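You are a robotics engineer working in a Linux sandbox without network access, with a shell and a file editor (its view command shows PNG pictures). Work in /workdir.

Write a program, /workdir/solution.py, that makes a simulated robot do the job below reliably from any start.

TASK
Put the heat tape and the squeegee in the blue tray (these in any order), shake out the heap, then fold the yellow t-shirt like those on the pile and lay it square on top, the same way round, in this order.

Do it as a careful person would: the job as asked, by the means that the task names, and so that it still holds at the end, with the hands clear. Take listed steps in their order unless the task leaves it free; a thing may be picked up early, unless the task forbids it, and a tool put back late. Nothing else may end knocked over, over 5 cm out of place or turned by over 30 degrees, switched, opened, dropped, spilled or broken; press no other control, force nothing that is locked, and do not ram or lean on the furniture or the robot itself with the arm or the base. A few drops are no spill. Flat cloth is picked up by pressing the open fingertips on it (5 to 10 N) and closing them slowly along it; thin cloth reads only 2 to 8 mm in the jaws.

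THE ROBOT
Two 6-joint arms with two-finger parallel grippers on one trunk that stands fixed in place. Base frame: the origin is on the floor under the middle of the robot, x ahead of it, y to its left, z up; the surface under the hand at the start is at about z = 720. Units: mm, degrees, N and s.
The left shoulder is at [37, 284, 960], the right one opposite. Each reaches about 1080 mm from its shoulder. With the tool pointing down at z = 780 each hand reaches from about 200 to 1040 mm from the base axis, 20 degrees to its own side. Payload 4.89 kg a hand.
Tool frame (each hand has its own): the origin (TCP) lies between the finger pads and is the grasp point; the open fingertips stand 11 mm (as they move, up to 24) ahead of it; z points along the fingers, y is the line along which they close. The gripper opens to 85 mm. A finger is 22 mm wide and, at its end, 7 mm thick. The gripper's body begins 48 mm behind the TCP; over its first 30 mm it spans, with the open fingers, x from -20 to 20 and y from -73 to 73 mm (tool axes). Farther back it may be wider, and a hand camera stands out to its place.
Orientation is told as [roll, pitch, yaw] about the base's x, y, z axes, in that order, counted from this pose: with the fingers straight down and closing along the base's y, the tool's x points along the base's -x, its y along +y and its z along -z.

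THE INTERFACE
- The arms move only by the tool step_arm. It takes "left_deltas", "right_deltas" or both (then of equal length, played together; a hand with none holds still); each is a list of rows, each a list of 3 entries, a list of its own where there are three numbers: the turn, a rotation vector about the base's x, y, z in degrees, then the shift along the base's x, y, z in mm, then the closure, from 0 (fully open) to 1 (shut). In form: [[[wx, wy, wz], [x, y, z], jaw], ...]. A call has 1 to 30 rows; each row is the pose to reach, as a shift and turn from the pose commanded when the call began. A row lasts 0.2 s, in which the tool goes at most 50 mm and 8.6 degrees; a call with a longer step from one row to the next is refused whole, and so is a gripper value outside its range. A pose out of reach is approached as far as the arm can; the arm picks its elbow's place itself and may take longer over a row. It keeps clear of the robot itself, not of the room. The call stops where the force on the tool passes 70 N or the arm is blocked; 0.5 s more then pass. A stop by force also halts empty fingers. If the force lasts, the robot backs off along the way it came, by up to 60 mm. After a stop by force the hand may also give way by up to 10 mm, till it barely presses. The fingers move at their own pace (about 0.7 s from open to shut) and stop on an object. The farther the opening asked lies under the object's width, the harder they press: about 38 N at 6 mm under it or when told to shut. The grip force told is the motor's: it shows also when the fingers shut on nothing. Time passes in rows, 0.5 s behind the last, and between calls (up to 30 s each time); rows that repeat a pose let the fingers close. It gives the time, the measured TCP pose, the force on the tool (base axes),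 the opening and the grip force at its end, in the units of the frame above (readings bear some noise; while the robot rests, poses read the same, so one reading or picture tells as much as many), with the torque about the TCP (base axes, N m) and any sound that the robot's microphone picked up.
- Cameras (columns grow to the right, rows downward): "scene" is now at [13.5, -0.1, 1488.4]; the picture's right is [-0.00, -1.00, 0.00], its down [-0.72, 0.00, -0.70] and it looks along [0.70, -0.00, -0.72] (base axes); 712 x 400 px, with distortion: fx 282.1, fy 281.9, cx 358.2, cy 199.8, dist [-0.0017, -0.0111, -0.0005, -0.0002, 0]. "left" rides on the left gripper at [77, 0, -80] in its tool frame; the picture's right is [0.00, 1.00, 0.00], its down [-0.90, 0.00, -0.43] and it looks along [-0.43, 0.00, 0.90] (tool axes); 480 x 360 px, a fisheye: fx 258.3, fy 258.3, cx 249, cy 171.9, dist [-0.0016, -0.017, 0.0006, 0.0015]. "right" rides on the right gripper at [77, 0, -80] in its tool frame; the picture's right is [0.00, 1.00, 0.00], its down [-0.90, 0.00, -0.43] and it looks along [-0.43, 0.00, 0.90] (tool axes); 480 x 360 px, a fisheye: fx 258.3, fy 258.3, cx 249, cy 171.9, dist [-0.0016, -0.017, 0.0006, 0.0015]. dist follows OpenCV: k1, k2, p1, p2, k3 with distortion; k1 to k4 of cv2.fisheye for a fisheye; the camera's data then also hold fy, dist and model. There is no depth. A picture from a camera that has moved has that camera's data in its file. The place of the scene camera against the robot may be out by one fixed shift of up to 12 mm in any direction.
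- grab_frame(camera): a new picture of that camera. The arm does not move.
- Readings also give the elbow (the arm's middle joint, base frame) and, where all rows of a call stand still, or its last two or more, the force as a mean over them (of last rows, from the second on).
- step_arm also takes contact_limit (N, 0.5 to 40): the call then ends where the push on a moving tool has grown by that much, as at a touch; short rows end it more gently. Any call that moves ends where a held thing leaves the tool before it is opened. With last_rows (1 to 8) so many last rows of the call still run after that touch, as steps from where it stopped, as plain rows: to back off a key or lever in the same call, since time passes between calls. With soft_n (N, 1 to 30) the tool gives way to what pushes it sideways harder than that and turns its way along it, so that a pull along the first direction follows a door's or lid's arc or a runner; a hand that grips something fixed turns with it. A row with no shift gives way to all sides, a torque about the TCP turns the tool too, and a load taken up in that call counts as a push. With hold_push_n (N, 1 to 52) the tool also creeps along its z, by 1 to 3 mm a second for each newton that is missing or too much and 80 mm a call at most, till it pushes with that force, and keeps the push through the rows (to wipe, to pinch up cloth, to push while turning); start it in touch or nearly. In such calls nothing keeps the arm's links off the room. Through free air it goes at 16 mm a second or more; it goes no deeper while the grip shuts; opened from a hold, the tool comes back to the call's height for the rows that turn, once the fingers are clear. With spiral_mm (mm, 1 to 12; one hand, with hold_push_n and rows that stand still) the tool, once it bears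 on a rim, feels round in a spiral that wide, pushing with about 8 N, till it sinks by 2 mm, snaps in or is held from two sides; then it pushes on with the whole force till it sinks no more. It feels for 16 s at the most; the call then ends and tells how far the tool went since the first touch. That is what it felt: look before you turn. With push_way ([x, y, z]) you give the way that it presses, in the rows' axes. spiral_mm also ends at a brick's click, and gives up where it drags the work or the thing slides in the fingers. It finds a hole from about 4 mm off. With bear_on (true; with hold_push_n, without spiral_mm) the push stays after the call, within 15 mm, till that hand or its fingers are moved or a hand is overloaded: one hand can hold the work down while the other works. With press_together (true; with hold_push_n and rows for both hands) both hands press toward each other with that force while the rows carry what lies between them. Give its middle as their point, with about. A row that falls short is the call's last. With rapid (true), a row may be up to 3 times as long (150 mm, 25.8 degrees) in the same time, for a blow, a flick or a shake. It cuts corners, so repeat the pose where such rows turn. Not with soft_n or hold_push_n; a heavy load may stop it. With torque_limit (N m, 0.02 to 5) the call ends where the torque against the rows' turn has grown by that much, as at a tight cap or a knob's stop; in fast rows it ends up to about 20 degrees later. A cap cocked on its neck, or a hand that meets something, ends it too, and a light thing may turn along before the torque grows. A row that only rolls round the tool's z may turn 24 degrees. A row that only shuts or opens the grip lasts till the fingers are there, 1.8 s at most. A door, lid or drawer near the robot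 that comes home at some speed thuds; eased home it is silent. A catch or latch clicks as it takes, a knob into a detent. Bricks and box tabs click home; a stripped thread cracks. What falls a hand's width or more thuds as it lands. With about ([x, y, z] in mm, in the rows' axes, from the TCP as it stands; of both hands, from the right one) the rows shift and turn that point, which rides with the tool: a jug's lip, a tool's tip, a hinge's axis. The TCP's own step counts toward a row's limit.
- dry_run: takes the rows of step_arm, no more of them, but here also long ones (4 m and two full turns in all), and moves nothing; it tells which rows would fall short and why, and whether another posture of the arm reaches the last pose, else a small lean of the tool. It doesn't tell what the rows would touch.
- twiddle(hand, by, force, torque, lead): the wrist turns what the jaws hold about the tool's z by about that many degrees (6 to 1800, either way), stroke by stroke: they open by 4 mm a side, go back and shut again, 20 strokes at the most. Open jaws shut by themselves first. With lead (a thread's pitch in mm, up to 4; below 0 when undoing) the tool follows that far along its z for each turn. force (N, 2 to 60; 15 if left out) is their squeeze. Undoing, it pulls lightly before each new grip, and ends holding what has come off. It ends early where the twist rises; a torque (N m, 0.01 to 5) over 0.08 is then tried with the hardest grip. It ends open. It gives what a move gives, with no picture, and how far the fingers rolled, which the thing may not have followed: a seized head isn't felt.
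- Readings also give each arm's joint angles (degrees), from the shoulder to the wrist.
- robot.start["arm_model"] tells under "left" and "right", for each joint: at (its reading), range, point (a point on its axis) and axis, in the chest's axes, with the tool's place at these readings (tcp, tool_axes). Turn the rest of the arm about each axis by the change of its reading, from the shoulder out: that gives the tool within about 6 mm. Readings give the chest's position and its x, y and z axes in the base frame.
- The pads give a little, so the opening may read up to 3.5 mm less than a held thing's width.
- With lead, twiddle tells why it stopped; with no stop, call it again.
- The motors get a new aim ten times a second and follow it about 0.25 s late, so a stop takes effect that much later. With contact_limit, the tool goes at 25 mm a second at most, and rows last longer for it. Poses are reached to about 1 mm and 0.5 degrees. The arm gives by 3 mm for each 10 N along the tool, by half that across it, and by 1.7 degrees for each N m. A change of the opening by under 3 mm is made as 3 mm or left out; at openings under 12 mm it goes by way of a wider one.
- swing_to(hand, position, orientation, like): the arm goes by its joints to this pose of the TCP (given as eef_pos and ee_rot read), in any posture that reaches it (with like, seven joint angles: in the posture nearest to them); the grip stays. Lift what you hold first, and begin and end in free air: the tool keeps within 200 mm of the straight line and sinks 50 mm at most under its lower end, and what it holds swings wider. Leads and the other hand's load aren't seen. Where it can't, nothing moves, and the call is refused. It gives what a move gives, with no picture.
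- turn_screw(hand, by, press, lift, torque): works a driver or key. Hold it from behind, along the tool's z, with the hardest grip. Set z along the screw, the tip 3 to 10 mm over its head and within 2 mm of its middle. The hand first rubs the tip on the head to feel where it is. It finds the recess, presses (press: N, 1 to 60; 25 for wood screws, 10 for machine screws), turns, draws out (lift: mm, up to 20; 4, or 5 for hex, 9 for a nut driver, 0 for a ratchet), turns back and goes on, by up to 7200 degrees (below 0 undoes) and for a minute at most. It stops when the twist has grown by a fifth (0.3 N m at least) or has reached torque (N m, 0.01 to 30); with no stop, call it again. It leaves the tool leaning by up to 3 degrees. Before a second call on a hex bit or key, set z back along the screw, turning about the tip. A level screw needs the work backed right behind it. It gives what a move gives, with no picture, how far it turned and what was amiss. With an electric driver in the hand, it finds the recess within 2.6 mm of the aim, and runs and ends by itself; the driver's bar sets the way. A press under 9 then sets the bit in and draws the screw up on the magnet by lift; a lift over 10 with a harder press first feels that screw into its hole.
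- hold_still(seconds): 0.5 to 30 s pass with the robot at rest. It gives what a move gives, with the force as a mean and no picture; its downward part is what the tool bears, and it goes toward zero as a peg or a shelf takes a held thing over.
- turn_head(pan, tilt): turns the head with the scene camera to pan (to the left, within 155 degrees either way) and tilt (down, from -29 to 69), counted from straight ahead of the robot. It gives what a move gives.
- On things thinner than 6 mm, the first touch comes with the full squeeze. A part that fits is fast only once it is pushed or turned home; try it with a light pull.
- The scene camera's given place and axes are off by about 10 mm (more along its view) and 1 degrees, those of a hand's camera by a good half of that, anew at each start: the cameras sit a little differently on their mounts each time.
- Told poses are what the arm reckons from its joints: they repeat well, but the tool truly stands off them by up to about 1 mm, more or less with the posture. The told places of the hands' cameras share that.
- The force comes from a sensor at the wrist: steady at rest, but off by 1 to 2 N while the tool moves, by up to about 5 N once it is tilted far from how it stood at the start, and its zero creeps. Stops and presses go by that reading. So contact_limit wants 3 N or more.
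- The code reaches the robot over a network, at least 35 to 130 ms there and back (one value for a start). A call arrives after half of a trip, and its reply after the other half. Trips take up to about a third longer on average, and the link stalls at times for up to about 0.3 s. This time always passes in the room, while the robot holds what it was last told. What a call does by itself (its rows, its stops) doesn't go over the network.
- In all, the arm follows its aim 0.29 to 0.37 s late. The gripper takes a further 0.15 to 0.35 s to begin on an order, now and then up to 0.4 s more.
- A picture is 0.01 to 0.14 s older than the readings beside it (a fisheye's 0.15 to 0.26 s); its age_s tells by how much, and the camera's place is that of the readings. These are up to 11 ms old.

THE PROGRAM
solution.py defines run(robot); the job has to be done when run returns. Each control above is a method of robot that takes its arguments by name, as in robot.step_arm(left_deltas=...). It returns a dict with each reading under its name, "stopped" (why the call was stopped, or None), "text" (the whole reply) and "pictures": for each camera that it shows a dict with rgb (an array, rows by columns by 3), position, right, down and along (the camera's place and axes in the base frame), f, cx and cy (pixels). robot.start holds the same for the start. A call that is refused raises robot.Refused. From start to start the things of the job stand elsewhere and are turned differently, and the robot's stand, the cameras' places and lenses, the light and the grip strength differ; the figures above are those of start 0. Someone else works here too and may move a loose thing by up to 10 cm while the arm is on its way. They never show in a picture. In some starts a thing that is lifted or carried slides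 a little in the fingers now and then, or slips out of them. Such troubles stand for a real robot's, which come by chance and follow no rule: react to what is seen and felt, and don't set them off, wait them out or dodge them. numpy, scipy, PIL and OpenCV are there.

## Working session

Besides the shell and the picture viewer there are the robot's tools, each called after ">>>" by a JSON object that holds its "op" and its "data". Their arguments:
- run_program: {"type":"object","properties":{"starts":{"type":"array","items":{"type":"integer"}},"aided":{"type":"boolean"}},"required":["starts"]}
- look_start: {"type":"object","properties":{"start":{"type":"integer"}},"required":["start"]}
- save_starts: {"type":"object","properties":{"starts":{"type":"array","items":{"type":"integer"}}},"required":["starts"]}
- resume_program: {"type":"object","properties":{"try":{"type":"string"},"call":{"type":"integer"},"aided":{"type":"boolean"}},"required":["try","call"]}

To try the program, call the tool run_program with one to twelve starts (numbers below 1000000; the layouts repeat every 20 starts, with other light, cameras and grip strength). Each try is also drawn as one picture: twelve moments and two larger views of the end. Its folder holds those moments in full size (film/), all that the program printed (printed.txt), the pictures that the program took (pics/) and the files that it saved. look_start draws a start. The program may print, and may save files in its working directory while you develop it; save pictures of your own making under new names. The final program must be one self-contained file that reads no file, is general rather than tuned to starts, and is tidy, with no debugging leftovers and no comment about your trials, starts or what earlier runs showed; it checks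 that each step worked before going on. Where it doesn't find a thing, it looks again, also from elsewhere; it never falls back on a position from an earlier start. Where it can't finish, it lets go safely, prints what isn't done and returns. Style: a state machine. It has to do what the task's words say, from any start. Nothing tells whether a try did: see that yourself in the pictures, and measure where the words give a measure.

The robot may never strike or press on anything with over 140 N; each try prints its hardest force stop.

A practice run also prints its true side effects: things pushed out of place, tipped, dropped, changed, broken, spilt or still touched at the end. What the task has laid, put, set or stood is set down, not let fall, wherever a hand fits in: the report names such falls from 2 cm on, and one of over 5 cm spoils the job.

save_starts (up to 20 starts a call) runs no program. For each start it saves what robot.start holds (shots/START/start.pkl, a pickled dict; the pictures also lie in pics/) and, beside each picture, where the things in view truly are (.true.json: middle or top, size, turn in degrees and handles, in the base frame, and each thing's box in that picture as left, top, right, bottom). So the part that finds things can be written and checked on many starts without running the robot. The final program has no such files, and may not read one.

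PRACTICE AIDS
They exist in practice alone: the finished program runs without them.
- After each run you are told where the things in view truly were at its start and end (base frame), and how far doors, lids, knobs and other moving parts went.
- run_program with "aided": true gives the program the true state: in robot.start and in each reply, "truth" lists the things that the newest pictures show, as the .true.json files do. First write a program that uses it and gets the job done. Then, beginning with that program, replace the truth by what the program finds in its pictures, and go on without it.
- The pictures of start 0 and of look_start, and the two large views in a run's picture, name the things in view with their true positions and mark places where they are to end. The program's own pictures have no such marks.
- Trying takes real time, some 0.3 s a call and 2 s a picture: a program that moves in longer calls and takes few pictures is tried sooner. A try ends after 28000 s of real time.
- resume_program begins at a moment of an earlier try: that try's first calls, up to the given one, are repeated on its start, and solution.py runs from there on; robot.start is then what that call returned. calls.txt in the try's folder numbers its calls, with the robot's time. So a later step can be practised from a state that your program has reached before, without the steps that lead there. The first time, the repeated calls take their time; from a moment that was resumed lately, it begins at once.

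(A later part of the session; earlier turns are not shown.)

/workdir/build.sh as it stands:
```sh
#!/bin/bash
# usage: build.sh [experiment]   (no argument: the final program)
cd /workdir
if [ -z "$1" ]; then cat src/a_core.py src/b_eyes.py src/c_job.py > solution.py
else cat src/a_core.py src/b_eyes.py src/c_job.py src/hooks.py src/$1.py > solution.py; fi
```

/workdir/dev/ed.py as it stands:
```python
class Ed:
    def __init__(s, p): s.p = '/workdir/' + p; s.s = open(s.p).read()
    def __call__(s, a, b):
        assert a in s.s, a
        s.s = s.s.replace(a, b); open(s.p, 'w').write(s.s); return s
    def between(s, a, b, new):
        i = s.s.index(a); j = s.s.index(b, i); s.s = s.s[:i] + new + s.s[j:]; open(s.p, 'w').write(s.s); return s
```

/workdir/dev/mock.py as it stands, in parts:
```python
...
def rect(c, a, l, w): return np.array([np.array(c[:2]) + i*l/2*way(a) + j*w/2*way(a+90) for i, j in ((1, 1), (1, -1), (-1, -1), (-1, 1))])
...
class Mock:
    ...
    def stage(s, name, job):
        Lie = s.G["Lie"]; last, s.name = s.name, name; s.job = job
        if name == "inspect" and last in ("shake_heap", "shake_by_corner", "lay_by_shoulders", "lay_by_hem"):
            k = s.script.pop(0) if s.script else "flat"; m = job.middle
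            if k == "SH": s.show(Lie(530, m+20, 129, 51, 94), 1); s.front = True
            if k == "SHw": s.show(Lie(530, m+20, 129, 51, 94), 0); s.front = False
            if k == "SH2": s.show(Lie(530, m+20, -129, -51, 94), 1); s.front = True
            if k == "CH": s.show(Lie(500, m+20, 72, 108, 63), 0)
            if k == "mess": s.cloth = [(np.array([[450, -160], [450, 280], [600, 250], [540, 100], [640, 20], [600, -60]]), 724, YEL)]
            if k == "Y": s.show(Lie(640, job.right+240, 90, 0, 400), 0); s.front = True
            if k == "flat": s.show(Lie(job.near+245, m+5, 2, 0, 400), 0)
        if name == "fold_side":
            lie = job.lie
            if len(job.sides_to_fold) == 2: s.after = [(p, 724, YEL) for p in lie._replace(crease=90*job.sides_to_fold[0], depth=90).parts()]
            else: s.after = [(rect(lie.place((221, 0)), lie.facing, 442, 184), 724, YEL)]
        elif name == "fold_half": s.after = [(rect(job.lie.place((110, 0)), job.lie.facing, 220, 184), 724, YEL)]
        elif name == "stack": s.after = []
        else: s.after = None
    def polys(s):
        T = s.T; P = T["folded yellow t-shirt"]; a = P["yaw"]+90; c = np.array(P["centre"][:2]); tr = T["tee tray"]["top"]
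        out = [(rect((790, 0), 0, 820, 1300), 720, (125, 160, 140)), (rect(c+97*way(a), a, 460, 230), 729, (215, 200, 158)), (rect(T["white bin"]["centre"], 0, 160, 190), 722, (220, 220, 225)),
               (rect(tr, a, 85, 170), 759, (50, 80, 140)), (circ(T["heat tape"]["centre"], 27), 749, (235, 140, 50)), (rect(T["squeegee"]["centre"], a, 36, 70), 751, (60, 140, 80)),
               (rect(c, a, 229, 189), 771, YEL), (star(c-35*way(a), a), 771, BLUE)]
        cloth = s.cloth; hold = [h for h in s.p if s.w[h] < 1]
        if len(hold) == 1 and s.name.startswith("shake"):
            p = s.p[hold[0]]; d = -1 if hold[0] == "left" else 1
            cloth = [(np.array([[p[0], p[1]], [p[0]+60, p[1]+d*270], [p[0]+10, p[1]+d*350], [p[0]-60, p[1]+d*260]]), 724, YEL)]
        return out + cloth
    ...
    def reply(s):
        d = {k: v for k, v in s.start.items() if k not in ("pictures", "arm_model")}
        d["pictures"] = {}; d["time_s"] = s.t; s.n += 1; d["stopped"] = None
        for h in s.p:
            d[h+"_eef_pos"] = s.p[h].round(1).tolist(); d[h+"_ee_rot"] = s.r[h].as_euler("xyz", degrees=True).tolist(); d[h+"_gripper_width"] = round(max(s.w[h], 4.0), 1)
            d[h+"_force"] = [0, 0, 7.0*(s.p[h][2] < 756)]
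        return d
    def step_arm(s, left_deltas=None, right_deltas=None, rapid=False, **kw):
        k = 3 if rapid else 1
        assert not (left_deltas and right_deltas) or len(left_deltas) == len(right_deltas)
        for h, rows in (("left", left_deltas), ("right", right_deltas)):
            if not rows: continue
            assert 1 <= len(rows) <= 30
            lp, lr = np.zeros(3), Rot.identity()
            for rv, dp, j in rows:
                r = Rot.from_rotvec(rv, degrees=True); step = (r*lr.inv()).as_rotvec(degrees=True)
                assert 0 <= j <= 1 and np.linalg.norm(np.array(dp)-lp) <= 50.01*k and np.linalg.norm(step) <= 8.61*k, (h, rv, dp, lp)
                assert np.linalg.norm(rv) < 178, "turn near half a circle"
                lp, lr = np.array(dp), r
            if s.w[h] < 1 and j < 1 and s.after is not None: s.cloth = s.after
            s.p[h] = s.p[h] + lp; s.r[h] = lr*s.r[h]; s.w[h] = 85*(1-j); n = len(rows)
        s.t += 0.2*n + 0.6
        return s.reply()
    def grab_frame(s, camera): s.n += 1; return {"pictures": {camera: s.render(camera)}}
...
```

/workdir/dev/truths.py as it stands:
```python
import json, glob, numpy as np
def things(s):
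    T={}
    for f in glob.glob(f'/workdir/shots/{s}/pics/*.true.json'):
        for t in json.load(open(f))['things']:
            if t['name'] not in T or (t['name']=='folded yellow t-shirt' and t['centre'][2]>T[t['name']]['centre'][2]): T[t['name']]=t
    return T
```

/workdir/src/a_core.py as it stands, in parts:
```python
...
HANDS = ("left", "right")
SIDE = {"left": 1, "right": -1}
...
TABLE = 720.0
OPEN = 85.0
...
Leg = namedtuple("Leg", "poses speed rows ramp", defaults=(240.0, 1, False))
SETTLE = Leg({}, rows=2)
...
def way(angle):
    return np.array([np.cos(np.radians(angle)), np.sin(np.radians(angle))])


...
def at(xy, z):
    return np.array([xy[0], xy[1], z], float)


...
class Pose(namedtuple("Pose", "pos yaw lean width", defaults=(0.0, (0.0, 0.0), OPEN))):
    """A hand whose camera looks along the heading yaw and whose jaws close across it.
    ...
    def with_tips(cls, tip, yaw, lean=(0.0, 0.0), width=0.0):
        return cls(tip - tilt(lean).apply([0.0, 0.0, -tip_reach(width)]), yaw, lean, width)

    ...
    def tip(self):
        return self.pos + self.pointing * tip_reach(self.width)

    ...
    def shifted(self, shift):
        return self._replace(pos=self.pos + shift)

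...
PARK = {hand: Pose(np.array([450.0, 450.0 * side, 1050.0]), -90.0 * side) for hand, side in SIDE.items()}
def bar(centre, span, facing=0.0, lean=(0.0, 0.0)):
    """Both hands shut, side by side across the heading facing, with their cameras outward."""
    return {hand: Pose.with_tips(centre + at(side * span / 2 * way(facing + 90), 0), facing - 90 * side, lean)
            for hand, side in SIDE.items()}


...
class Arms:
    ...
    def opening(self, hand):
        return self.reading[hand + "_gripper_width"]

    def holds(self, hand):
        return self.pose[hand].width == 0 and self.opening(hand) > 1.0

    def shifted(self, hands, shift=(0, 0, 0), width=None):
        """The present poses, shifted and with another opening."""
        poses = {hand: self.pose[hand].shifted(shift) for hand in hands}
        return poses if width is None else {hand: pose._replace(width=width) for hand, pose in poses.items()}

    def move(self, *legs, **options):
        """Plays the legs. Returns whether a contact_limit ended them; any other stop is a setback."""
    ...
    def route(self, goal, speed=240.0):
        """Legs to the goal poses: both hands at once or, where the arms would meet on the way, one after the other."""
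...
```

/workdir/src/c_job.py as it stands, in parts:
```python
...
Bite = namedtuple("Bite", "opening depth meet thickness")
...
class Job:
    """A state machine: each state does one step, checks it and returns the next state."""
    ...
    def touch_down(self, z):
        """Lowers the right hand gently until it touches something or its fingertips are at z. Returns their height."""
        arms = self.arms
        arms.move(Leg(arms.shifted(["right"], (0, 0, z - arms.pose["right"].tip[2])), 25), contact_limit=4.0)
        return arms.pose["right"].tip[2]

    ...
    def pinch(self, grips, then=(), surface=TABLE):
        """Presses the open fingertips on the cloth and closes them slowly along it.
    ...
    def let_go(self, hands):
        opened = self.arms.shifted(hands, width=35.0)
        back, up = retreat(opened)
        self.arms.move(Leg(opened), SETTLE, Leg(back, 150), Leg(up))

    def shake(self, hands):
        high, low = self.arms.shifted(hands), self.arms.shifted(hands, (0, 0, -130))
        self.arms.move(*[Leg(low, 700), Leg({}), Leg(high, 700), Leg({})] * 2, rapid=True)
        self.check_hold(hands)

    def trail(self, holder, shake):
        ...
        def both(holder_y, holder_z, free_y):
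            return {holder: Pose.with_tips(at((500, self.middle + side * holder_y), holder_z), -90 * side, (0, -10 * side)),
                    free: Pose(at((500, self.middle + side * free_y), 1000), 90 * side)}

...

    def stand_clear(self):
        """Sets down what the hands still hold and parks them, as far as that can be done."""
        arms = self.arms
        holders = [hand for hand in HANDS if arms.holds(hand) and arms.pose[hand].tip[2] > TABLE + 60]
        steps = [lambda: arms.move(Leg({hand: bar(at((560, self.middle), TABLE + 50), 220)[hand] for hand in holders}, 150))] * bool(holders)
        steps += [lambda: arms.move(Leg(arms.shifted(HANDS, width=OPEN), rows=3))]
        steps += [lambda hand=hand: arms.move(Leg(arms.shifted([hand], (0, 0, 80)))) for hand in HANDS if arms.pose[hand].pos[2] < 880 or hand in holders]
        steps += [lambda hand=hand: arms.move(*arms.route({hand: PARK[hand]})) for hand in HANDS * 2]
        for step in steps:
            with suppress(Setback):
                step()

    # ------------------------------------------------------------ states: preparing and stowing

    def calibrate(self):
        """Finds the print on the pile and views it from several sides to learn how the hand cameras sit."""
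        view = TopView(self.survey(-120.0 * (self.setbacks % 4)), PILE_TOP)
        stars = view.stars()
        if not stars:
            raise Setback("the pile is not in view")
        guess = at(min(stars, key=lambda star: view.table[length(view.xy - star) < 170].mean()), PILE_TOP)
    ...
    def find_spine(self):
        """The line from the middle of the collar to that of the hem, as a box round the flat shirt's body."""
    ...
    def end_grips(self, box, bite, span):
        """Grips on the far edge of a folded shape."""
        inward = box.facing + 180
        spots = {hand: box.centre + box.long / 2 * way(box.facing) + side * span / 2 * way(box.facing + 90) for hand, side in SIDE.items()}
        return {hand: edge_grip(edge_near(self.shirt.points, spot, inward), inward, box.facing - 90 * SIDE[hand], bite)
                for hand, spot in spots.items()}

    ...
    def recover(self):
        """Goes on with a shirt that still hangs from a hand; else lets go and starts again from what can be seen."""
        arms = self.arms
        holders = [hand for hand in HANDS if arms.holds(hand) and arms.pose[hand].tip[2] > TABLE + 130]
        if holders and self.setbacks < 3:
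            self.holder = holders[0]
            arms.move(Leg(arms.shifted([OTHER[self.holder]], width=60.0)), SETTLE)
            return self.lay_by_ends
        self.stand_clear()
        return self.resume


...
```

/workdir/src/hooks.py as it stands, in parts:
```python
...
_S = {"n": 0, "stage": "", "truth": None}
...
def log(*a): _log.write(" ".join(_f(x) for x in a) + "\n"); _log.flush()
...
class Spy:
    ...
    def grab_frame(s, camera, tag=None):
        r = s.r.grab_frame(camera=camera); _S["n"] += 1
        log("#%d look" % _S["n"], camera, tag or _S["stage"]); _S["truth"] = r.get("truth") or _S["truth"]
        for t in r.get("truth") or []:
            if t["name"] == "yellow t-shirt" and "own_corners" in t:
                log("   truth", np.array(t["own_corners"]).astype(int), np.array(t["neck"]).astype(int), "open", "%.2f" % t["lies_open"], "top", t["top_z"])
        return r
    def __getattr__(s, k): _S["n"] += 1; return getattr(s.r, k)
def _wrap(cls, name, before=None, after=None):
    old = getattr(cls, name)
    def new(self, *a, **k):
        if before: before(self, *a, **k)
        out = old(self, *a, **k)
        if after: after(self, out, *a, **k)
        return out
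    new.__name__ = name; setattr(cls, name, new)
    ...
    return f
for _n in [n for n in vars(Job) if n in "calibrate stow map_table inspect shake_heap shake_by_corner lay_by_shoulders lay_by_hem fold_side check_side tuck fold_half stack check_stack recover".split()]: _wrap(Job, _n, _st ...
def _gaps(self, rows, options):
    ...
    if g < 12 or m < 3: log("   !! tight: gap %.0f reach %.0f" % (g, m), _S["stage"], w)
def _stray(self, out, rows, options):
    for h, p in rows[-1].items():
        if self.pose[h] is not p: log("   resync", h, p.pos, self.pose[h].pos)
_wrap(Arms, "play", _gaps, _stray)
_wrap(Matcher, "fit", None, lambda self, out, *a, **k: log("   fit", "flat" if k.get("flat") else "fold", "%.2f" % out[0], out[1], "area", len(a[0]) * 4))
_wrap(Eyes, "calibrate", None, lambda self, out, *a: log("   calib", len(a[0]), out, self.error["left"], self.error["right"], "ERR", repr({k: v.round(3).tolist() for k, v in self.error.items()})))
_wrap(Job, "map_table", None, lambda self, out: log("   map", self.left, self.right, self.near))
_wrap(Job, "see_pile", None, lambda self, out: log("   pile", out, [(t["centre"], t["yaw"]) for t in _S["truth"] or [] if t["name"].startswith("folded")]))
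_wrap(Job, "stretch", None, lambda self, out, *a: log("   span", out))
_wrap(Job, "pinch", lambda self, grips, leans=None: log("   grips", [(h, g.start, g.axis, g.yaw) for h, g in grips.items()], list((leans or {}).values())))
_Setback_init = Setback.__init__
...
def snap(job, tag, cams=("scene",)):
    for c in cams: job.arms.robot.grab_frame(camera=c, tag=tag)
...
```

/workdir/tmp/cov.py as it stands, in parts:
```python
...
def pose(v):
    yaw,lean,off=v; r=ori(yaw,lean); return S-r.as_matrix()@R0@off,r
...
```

```bash
cd /workdir && python3 - <<'E'
import sys; sys.path.insert(0,'dev')
from ed import Ed
a=Ed('src/a_core.py')
a('return self.pose[hand].width == 0 and self.opening(hand) > 1.0','return self.opening(hand) > self.pose[hand].width + 1.5')
c=Ed('src/c_job.py')
c.between('    def stand_clear(self):','    # ------------------------------------------------------------ states: preparing','''    def stand_clear(self):
        """Sets down what the hands still hold and parks them, as far as that can be done."""
        arms = self.arms
        lifted = [hand for hand in HANDS if arms.holds(hand) and arms.pose[hand].tip[2] > TABLE + 60]
        with suppress(Setback):
            if self.middle is None and arms.holds("right"):
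                self.touch_down(TABLE - 4)
            elif lifted:
                arms.move(Leg({hand: bar(at((560, self.middle), TABLE + 50), 220)[hand] for hand in lifted}, 150))
        for hand in HANDS:
            with suppress(Setback):
                arms.move(Leg(arms.shifted([hand], width=min(arms.opening(hand) + 25, OPEN))), SETTLE)
        for hand in HANDS * 2:
            with suppress(Setback):
                arms.move(Leg(arms.shifted([hand], (0, 0, max(0.0, 880 - arms.pose[hand].pos[2])))))
        for hand in HANDS * 2:
            with suppress(Setback):
                arms.move(*arms.route({hand: PARK[hand]}))

''')
c('if holders and self.setbacks < 3:','if holders and self.middle is not None and self.setbacks < 3:')
m=Ed('dev/mock.py')
m('"shake_heap", "shake_by_corner", "lay_by_shoulders", "lay_by_hem"','"lay_by_ends", "lay_by_shoulders", "lay_by_hem"')
m('s.name.startswith("shake")','s.name in ("shake_heap", "lay_by_ends")')
m('job.right+240','job.middle')
m('''(rect(T["squeegee"]["centre"], a, 36, 70), 751, (60, 140, 80)),''','''(rect(T["squeegee"]["centre"], a, 36, 70), 745, (215, 185, 130)), (rect(np.array(T["squeegee"]["centre"][:2])-11*way(a), a, 14, 70), 745, (60, 140, 80)),''')
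m('''d["stopped"] = None''','''d["stopped"] = None; d["text"] = ""''')
m('''round(max(s.w[h], 4.0), 1)''','''round(max(s.w[h], s.T[s.held]["size"][1] if s.held and h == "right" else 4.0), 1)''')
m('''        s.t += 0.2*n + 0.6
        return s.reply()''','''        s.t += 0.2*n + 0.6; stop = None
        if s.name == "stow":
            if "contact_limit" in kw and s.p["right"][2] < 748: s.p["right"][2] = 748 + 8*bool(s.held); stop = "touch"
            if s.held: s.T[s.held]["centre"] = [*s.p["right"][:2], 740]
            s.held = next((k for k in ("heat tape", "squeegee") if np.linalg.norm(s.p["right"][:2]-s.T[k]["centre"][:2]) < 15 and s.w["right"] < s.T[k]["size"][1]), None)
        return {**s.reply(), "stopped": stop}
    def dry_run(s, **kw): return {"text": ""}''')
h=Ed('src/hooks.py')
h('shake_by_corner lay_by_shoulders','shake_by_corner lay_by_ends lay_by_shoulders')
h('log("   map", self.left, self.right, self.near)','log("   map", self.middle, self.near)')
h('lambda self, out: log("   pile", out, [','lambda self, out, z: log("   pile", out[0], out[2], [')
h('''lambda self, grips, leans=None: log("   grips", [(h, g.start, g.axis, g.yaw) for h, g in grips.items()], list((leans or {}).values())))''','''lambda self, grips, *a, **k: log("   grips", [(h, g.start, g.axis, g.yaw) for h, g in grips.items()]))
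_wrap(Arms, "nods_for", None, lambda self, out, *a, **k: any(out.values()) and log("   nods", _S["stage"], out))
_wrap(Job, "locate", None, lambda self, out, thing: log("   found", thing.name, out, [(t["centre"], t["yaw"]) for t in _S["truth"] or [] if t["name"] == thing.name.replace("tray", "blue tray")]))''')
h('''    def __getattr__''','''    def dry_run(s, **kw):
        r = s.r.dry_run(**kw); _S["n"] += 1
        if "fall short" in r["text"]: log("   dry", r["text"][:110])
        return r
    def __getattr__''')
h.between('def _stray','_wrap(Matcher','_wrap(Arms, "play", _gaps)\n')
h('np.array(t["own_corners"]).astype(int), np.array(t["neck"]).astype(int)','np.array(t["own_corners"]).astype(int), np.array(t["neck"]).astype(int)')
E
cat > src/x0.py <<'E'
def setup(job, sid, spy): pass
E
./build.sh x0; G='tight|SETB|Error|nods|found|line|map' python3 dev/mock.py 0,CH,SH,flat 12,SH2,Y,flat 2>&1 | tail -50
```

```text
   found tray ([842.5, -410.1] 79.1 174.3 88.6) ()
   found heat tape ([757.8, -329.7] 63.4 57.0 56.1) ()
   found tray ([842.4, -410.0] 79.2 174.5 88.7) ()
   found heat tape ([850.8, -377.9] 90.0 57.0 56.0) ()
   found squeegee ([734.2, -438.0] 79.2 71.4 15.7) ()
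   found tray ([842.5, -410.0] 79.1 174.5 88.8) ()
   found heat tape ([850.5, -377.9] 135.0 56.9 56.6) ()
   found squeegee ([835.3, -447.1] 79.4 70.9 15.8) ()
== map_table t=97
   map 54.0 380.0
   !! tight: gap 221 reach 2 shake_heap (([500.0, 554.0, 1000.0] -90.0 [0.0, 0.0]) ([500.0, 230.0, 1239.0] 90.0 [0.0, 10.0]))
   !! tight: gap 210 reach 2 shake_heap (([500.0, 554.0, 1000.0] -90.0 [0.0, 0.0]) ([500.0, 230.0, 1239.0] 90.0 [0.0, 10.0]))
   !! tight: gap 221 reach 2 lay_by_ends (([500.0, 554.0, 1000.0] -90.0 [0.0, 0.0]) ([500.0, 230.0, 1239.0] 90.0 [0.0, 10.0]))
   nods fold_side {'left': 8, 'right': 16}
   nods fold_side {'left': 16, 'right': 24}
   nods fold_half {'left': 0, 'right': 16}
   found tray ([848.4, -434.0] 76.0 173.8 88.2) ()
   found heat tape ([768.7, -350.6] 63.4 56.8 56.1) ()
   found tray ([848.4, -434.0] 76.0 173.8 88.2) ()
   found heat tape ([858.0, -402.1] 147.3 57.0 56.8) ()
   found squeegee ([738.0, -457.1] 76.0 71.4 15.4) ()
   found tray ([848.4, -434.0] 76.0 173.8 88.3) ()
   found heat tape ([858.5, -401.8] 27.9 57.7 56.3) ()
   found squeegee ([839.2, -470.8] 75.6 70.6 15.7) ()
== map_table t=97
   map 50.0 380.0
   nods fold_side {'left': 8, 'right': 16}
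   nods fold_side {'left': 16, 'right': 24}
   nods fold_half {'left': 0, 'right': 16}
   nods stack {'left': 8, 'right': 0}
Done.
start 0 ok 317 s 197 calls
Done.
start 12 ok 302 s 190 calls
```

```bash
cd /workdir && sed -i 's/-90 \* side, (0, -10 \* side)),/-90 * side, (0, -16 * side)),/' src/c_job.py && cat > src/x3.py <<'E'
class Enough(Exception): pass
VAR = {  # shoulder, flare (hang, mid, end), squeeze, nod out, lean, wiggle
 "base": dict(), "flare35": dict(flare=(35, 35, 0)), "flare60": dict(flare=(60, 45, 0)), "flareK": dict(flare=(30, 30, 30)),
 "nodout": dict(nod=25), "squeeze": dict(squeeze=50), "wide": dict(sh=(60., 155), flare=(20, 20, 0)), "hem": dict(hem=True),
 "lean60": dict(lean=55), "flareN": dict(flare=(-35, -35, 0)), "wiggle": dict(wiggle=55), "flsq": dict(flare=(40, 40, 0), squeeze=35, sh=(42., 128))}
def frames_for(v, end, span, drop):
    f0, f1, f2 = v.get("flare", (0, 0, 0)); q = v.get("squeeze", 0); lean = v.get("lean", 35); w = v.get("wiggle", 0)
    path = [(drop + 90, drop + 25, f0, 0, 0), (drop + 70, drop - 15, f0, 0, 0), (drop - 10, drop - 40, f0, 0, 0), (180, 155, f0, 0, 0), (70, 55, f1, q, 0)]
    if w: path += [(50, 30, 0, 0, w), (25, 30, 0, 0, -w)]
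    if q: path += [(40, 28, f1, q, 0)]
    path += [(0, 18, f2, 0, 0)]
    out = []
    for to_go, h, fl, sq, dy in path:
        nod = v.get("nod", 0) * (h > 40)
        out.append({hand: Pose.with_tips(at(end + (to_go, dy + side * (span / 2 - sq)), TABLE + h), -side * (90 + fl), (lean, side * nod)) for hand, side in SIDE.items()})
    return out
def setup(job, sid, spy):
    k = {0: 0, 1: 1, 2: 2, 3: 3, 5: 4, 6: 5, 7: 6, 8: 7, 9: 8, 10: 9, 12: 10, 13: 11}.get(sid, 0)
    names = list(VAR); todo = [names[(k + 5 * i) % 12] for i in range(6)]; cur = {}
    old_inspect, old_sh, old_shake = Job.inspect, Job.lay_by_shoulders, Job.shake
    def lay_by_hem(self):
        _S["stage"] = "lay_by_hem"; log("== lay_by_hem t=%.0f" % self.arms.reading["time_s"])
        box = self.find_spine(); held = 25
        self.pinch(self.end_grips(box, Bite(36., 26., 14., 3.), 265))
        self.arms.move(Leg(bar(at((720, self.middle), 950), 265)), Leg(bar(at((560, self.middle), 1200), 265)))
        self.shake(HANDS); snap(self, "hang " + cur["n"]); x = self.near + 45 + 420
        self.arms.move(*[Leg(bar(at((x - g, self.middle), TABLE + h), 265, 0, (l, 0)), 180) for g, h, l in ((430, 440, 0), (410, 400, 0), (360, 350, 0), (60, 50, 12), (0, 18, 12))])
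        self.let_go(HANDS); return self.inspect
    def inspect(self):
        nxt = old_inspect(self); t = self.arms.reading["time_s"]
        if nxt.__name__ in ("shake_heap", "shake_by_corner") and t > 430: raise Enough
        if nxt.__name__ == "fold_side" and todo and t < 480: nxt = self.lay_by_shoulders; flat = True
        else: flat = False
        if nxt.__name__ == "lay_by_shoulders":
            n = todo.pop(0) if todo and (flat or todo[0] not in ("hem", "wide")) else "base"; cur.update(n=n, v=VAR[n]); log("note", n)
            globals()["SHOULDER"] = np.array(VAR[n].get("sh", (36., 115)))
            if n == "hem": return lambda: lay_by_hem(self)
        return nxt
    def shoulder_frames(self, end, span, drop):
        globals()["SHOULDER"] = np.array((36., 115)); fr = frames_for(cur["v"], end, span, drop)
        self.arms.move(Leg({h: p._replace(pos=at((620, p.pos[1]), p.pos[2] + 30), lean=(0., p.lean[1])) for h, p in fr[0].items()}))
        old_shake(self, HANDS); snap(self, "hang " + cur["n"]); return fr
    Job.inspect, Job.shoulder_frames = inspect, shoulder_frames
    Job.shake = lambda self, hands: None if _S["stage"] == "lay_by_shoulders" else old_shake(self, hands)
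    def limit(self):
        if self.arms.reading["time_s"] > 560: raise Enough
    _wrap(Job, "recover", limit)
E
./build.sh x3; G='tight|SETB|Error|nods|line|note' python3 dev/mock.py 0,SH 7,SH 9,SH 2>&1 | tail -50
```

```text
note base
note squeeze
note wiggle
note flareK
note lean60
note flare35
   nods fold_side {'left': 8, 'right': 16}
   nods fold_side {'left': 16, 'right': 24}
   nods fold_half {'left': 0, 'right': 16}
note base
note wide
note flsq
note nodout
   !! tight: gap -77 reach 59 lay_by_shoulders (([620.0, 147.0, 1164.0] -90.0 [0.0, 25.0]) ([620.0, -63.0, 1164.0] 90.0 [0.0, -25.0]))
   !! tight: gap -77 reach 59 lay_by_shoulders (([620.0, 147.0, 1034.0] -90.0 [0.0, 25.0]) ([620.0, -63.0, 1034.0] 90.0 [0.0, -25.0]))
   nods lay_by_shoulders {'left': 8, 'right': 16}
   !! tight: gap -78 reach 8 lay_by_shoulders (([666.0, 148.0, 1159.0] -90.0 [5.0, 24.0]) ([666.0, -64.0, 1159.0] 90.0 [5.0, -23.0]))
note flareN
note flare60
note hem
   nods fold_side {'left': 8, 'right': 16}
   nods fold_side {'left': 16, 'right': 24}
   nods fold_half {'left': 0, 'right': 16}
   nods stack {'left': 8, 'right': 0}
note lean60
note flare35
   nods lay_by_shoulders {'left': 0, 'right': -8}
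note wide
note flsq
note nodout
   !! tight: gap -77 reach 34 lay_by_shoulders (([620.0, 192.0, 1164.0] -90.0 [0.0, 25.0]) ([620.0, -20.0, 1164.0] 90.0 [0.0, -25.0]))
   !! tight: gap -77 reach 34 lay_by_shoulders (([620.0, 192.0, 1034.0] -90.0 [0.0, 25.0]) ([620.0, -20.0, 1034.0] 90.0 [0.0, -25.0]))
   nods lay_by_shoulders {'left': 0, 'right': 32}
   !! tight: gap -70 reach 17 lay_by_shoulders (([666.0, 192.0, 1159.0] -90.0 [5.0, 25.0]) ([666.0, -21.0, 1160.0] 90.0 [5.0, -20.0]))
note flareN
   nods lay_by_shoulders {'left': 0, 'right': 8}
   nods fold_side {'left': 0, 'right': 16}
   nods fold_side {'left': 32, 'right': 32}
   nods fold_half {'left': 0, 'right': 24}
Done.
start 0 ok 406 s 248 calls
Done.
start 7 ok 433 s 260 calls
Done.
start 9 ok 406 s 248 calls
```

```bash
cd /workdir && sed -i 's/"nodout": dict(nod=25)/"lean5": dict(lean=5)/' src/x3.py && ./build.sh x3
```

```text
(no output)
```

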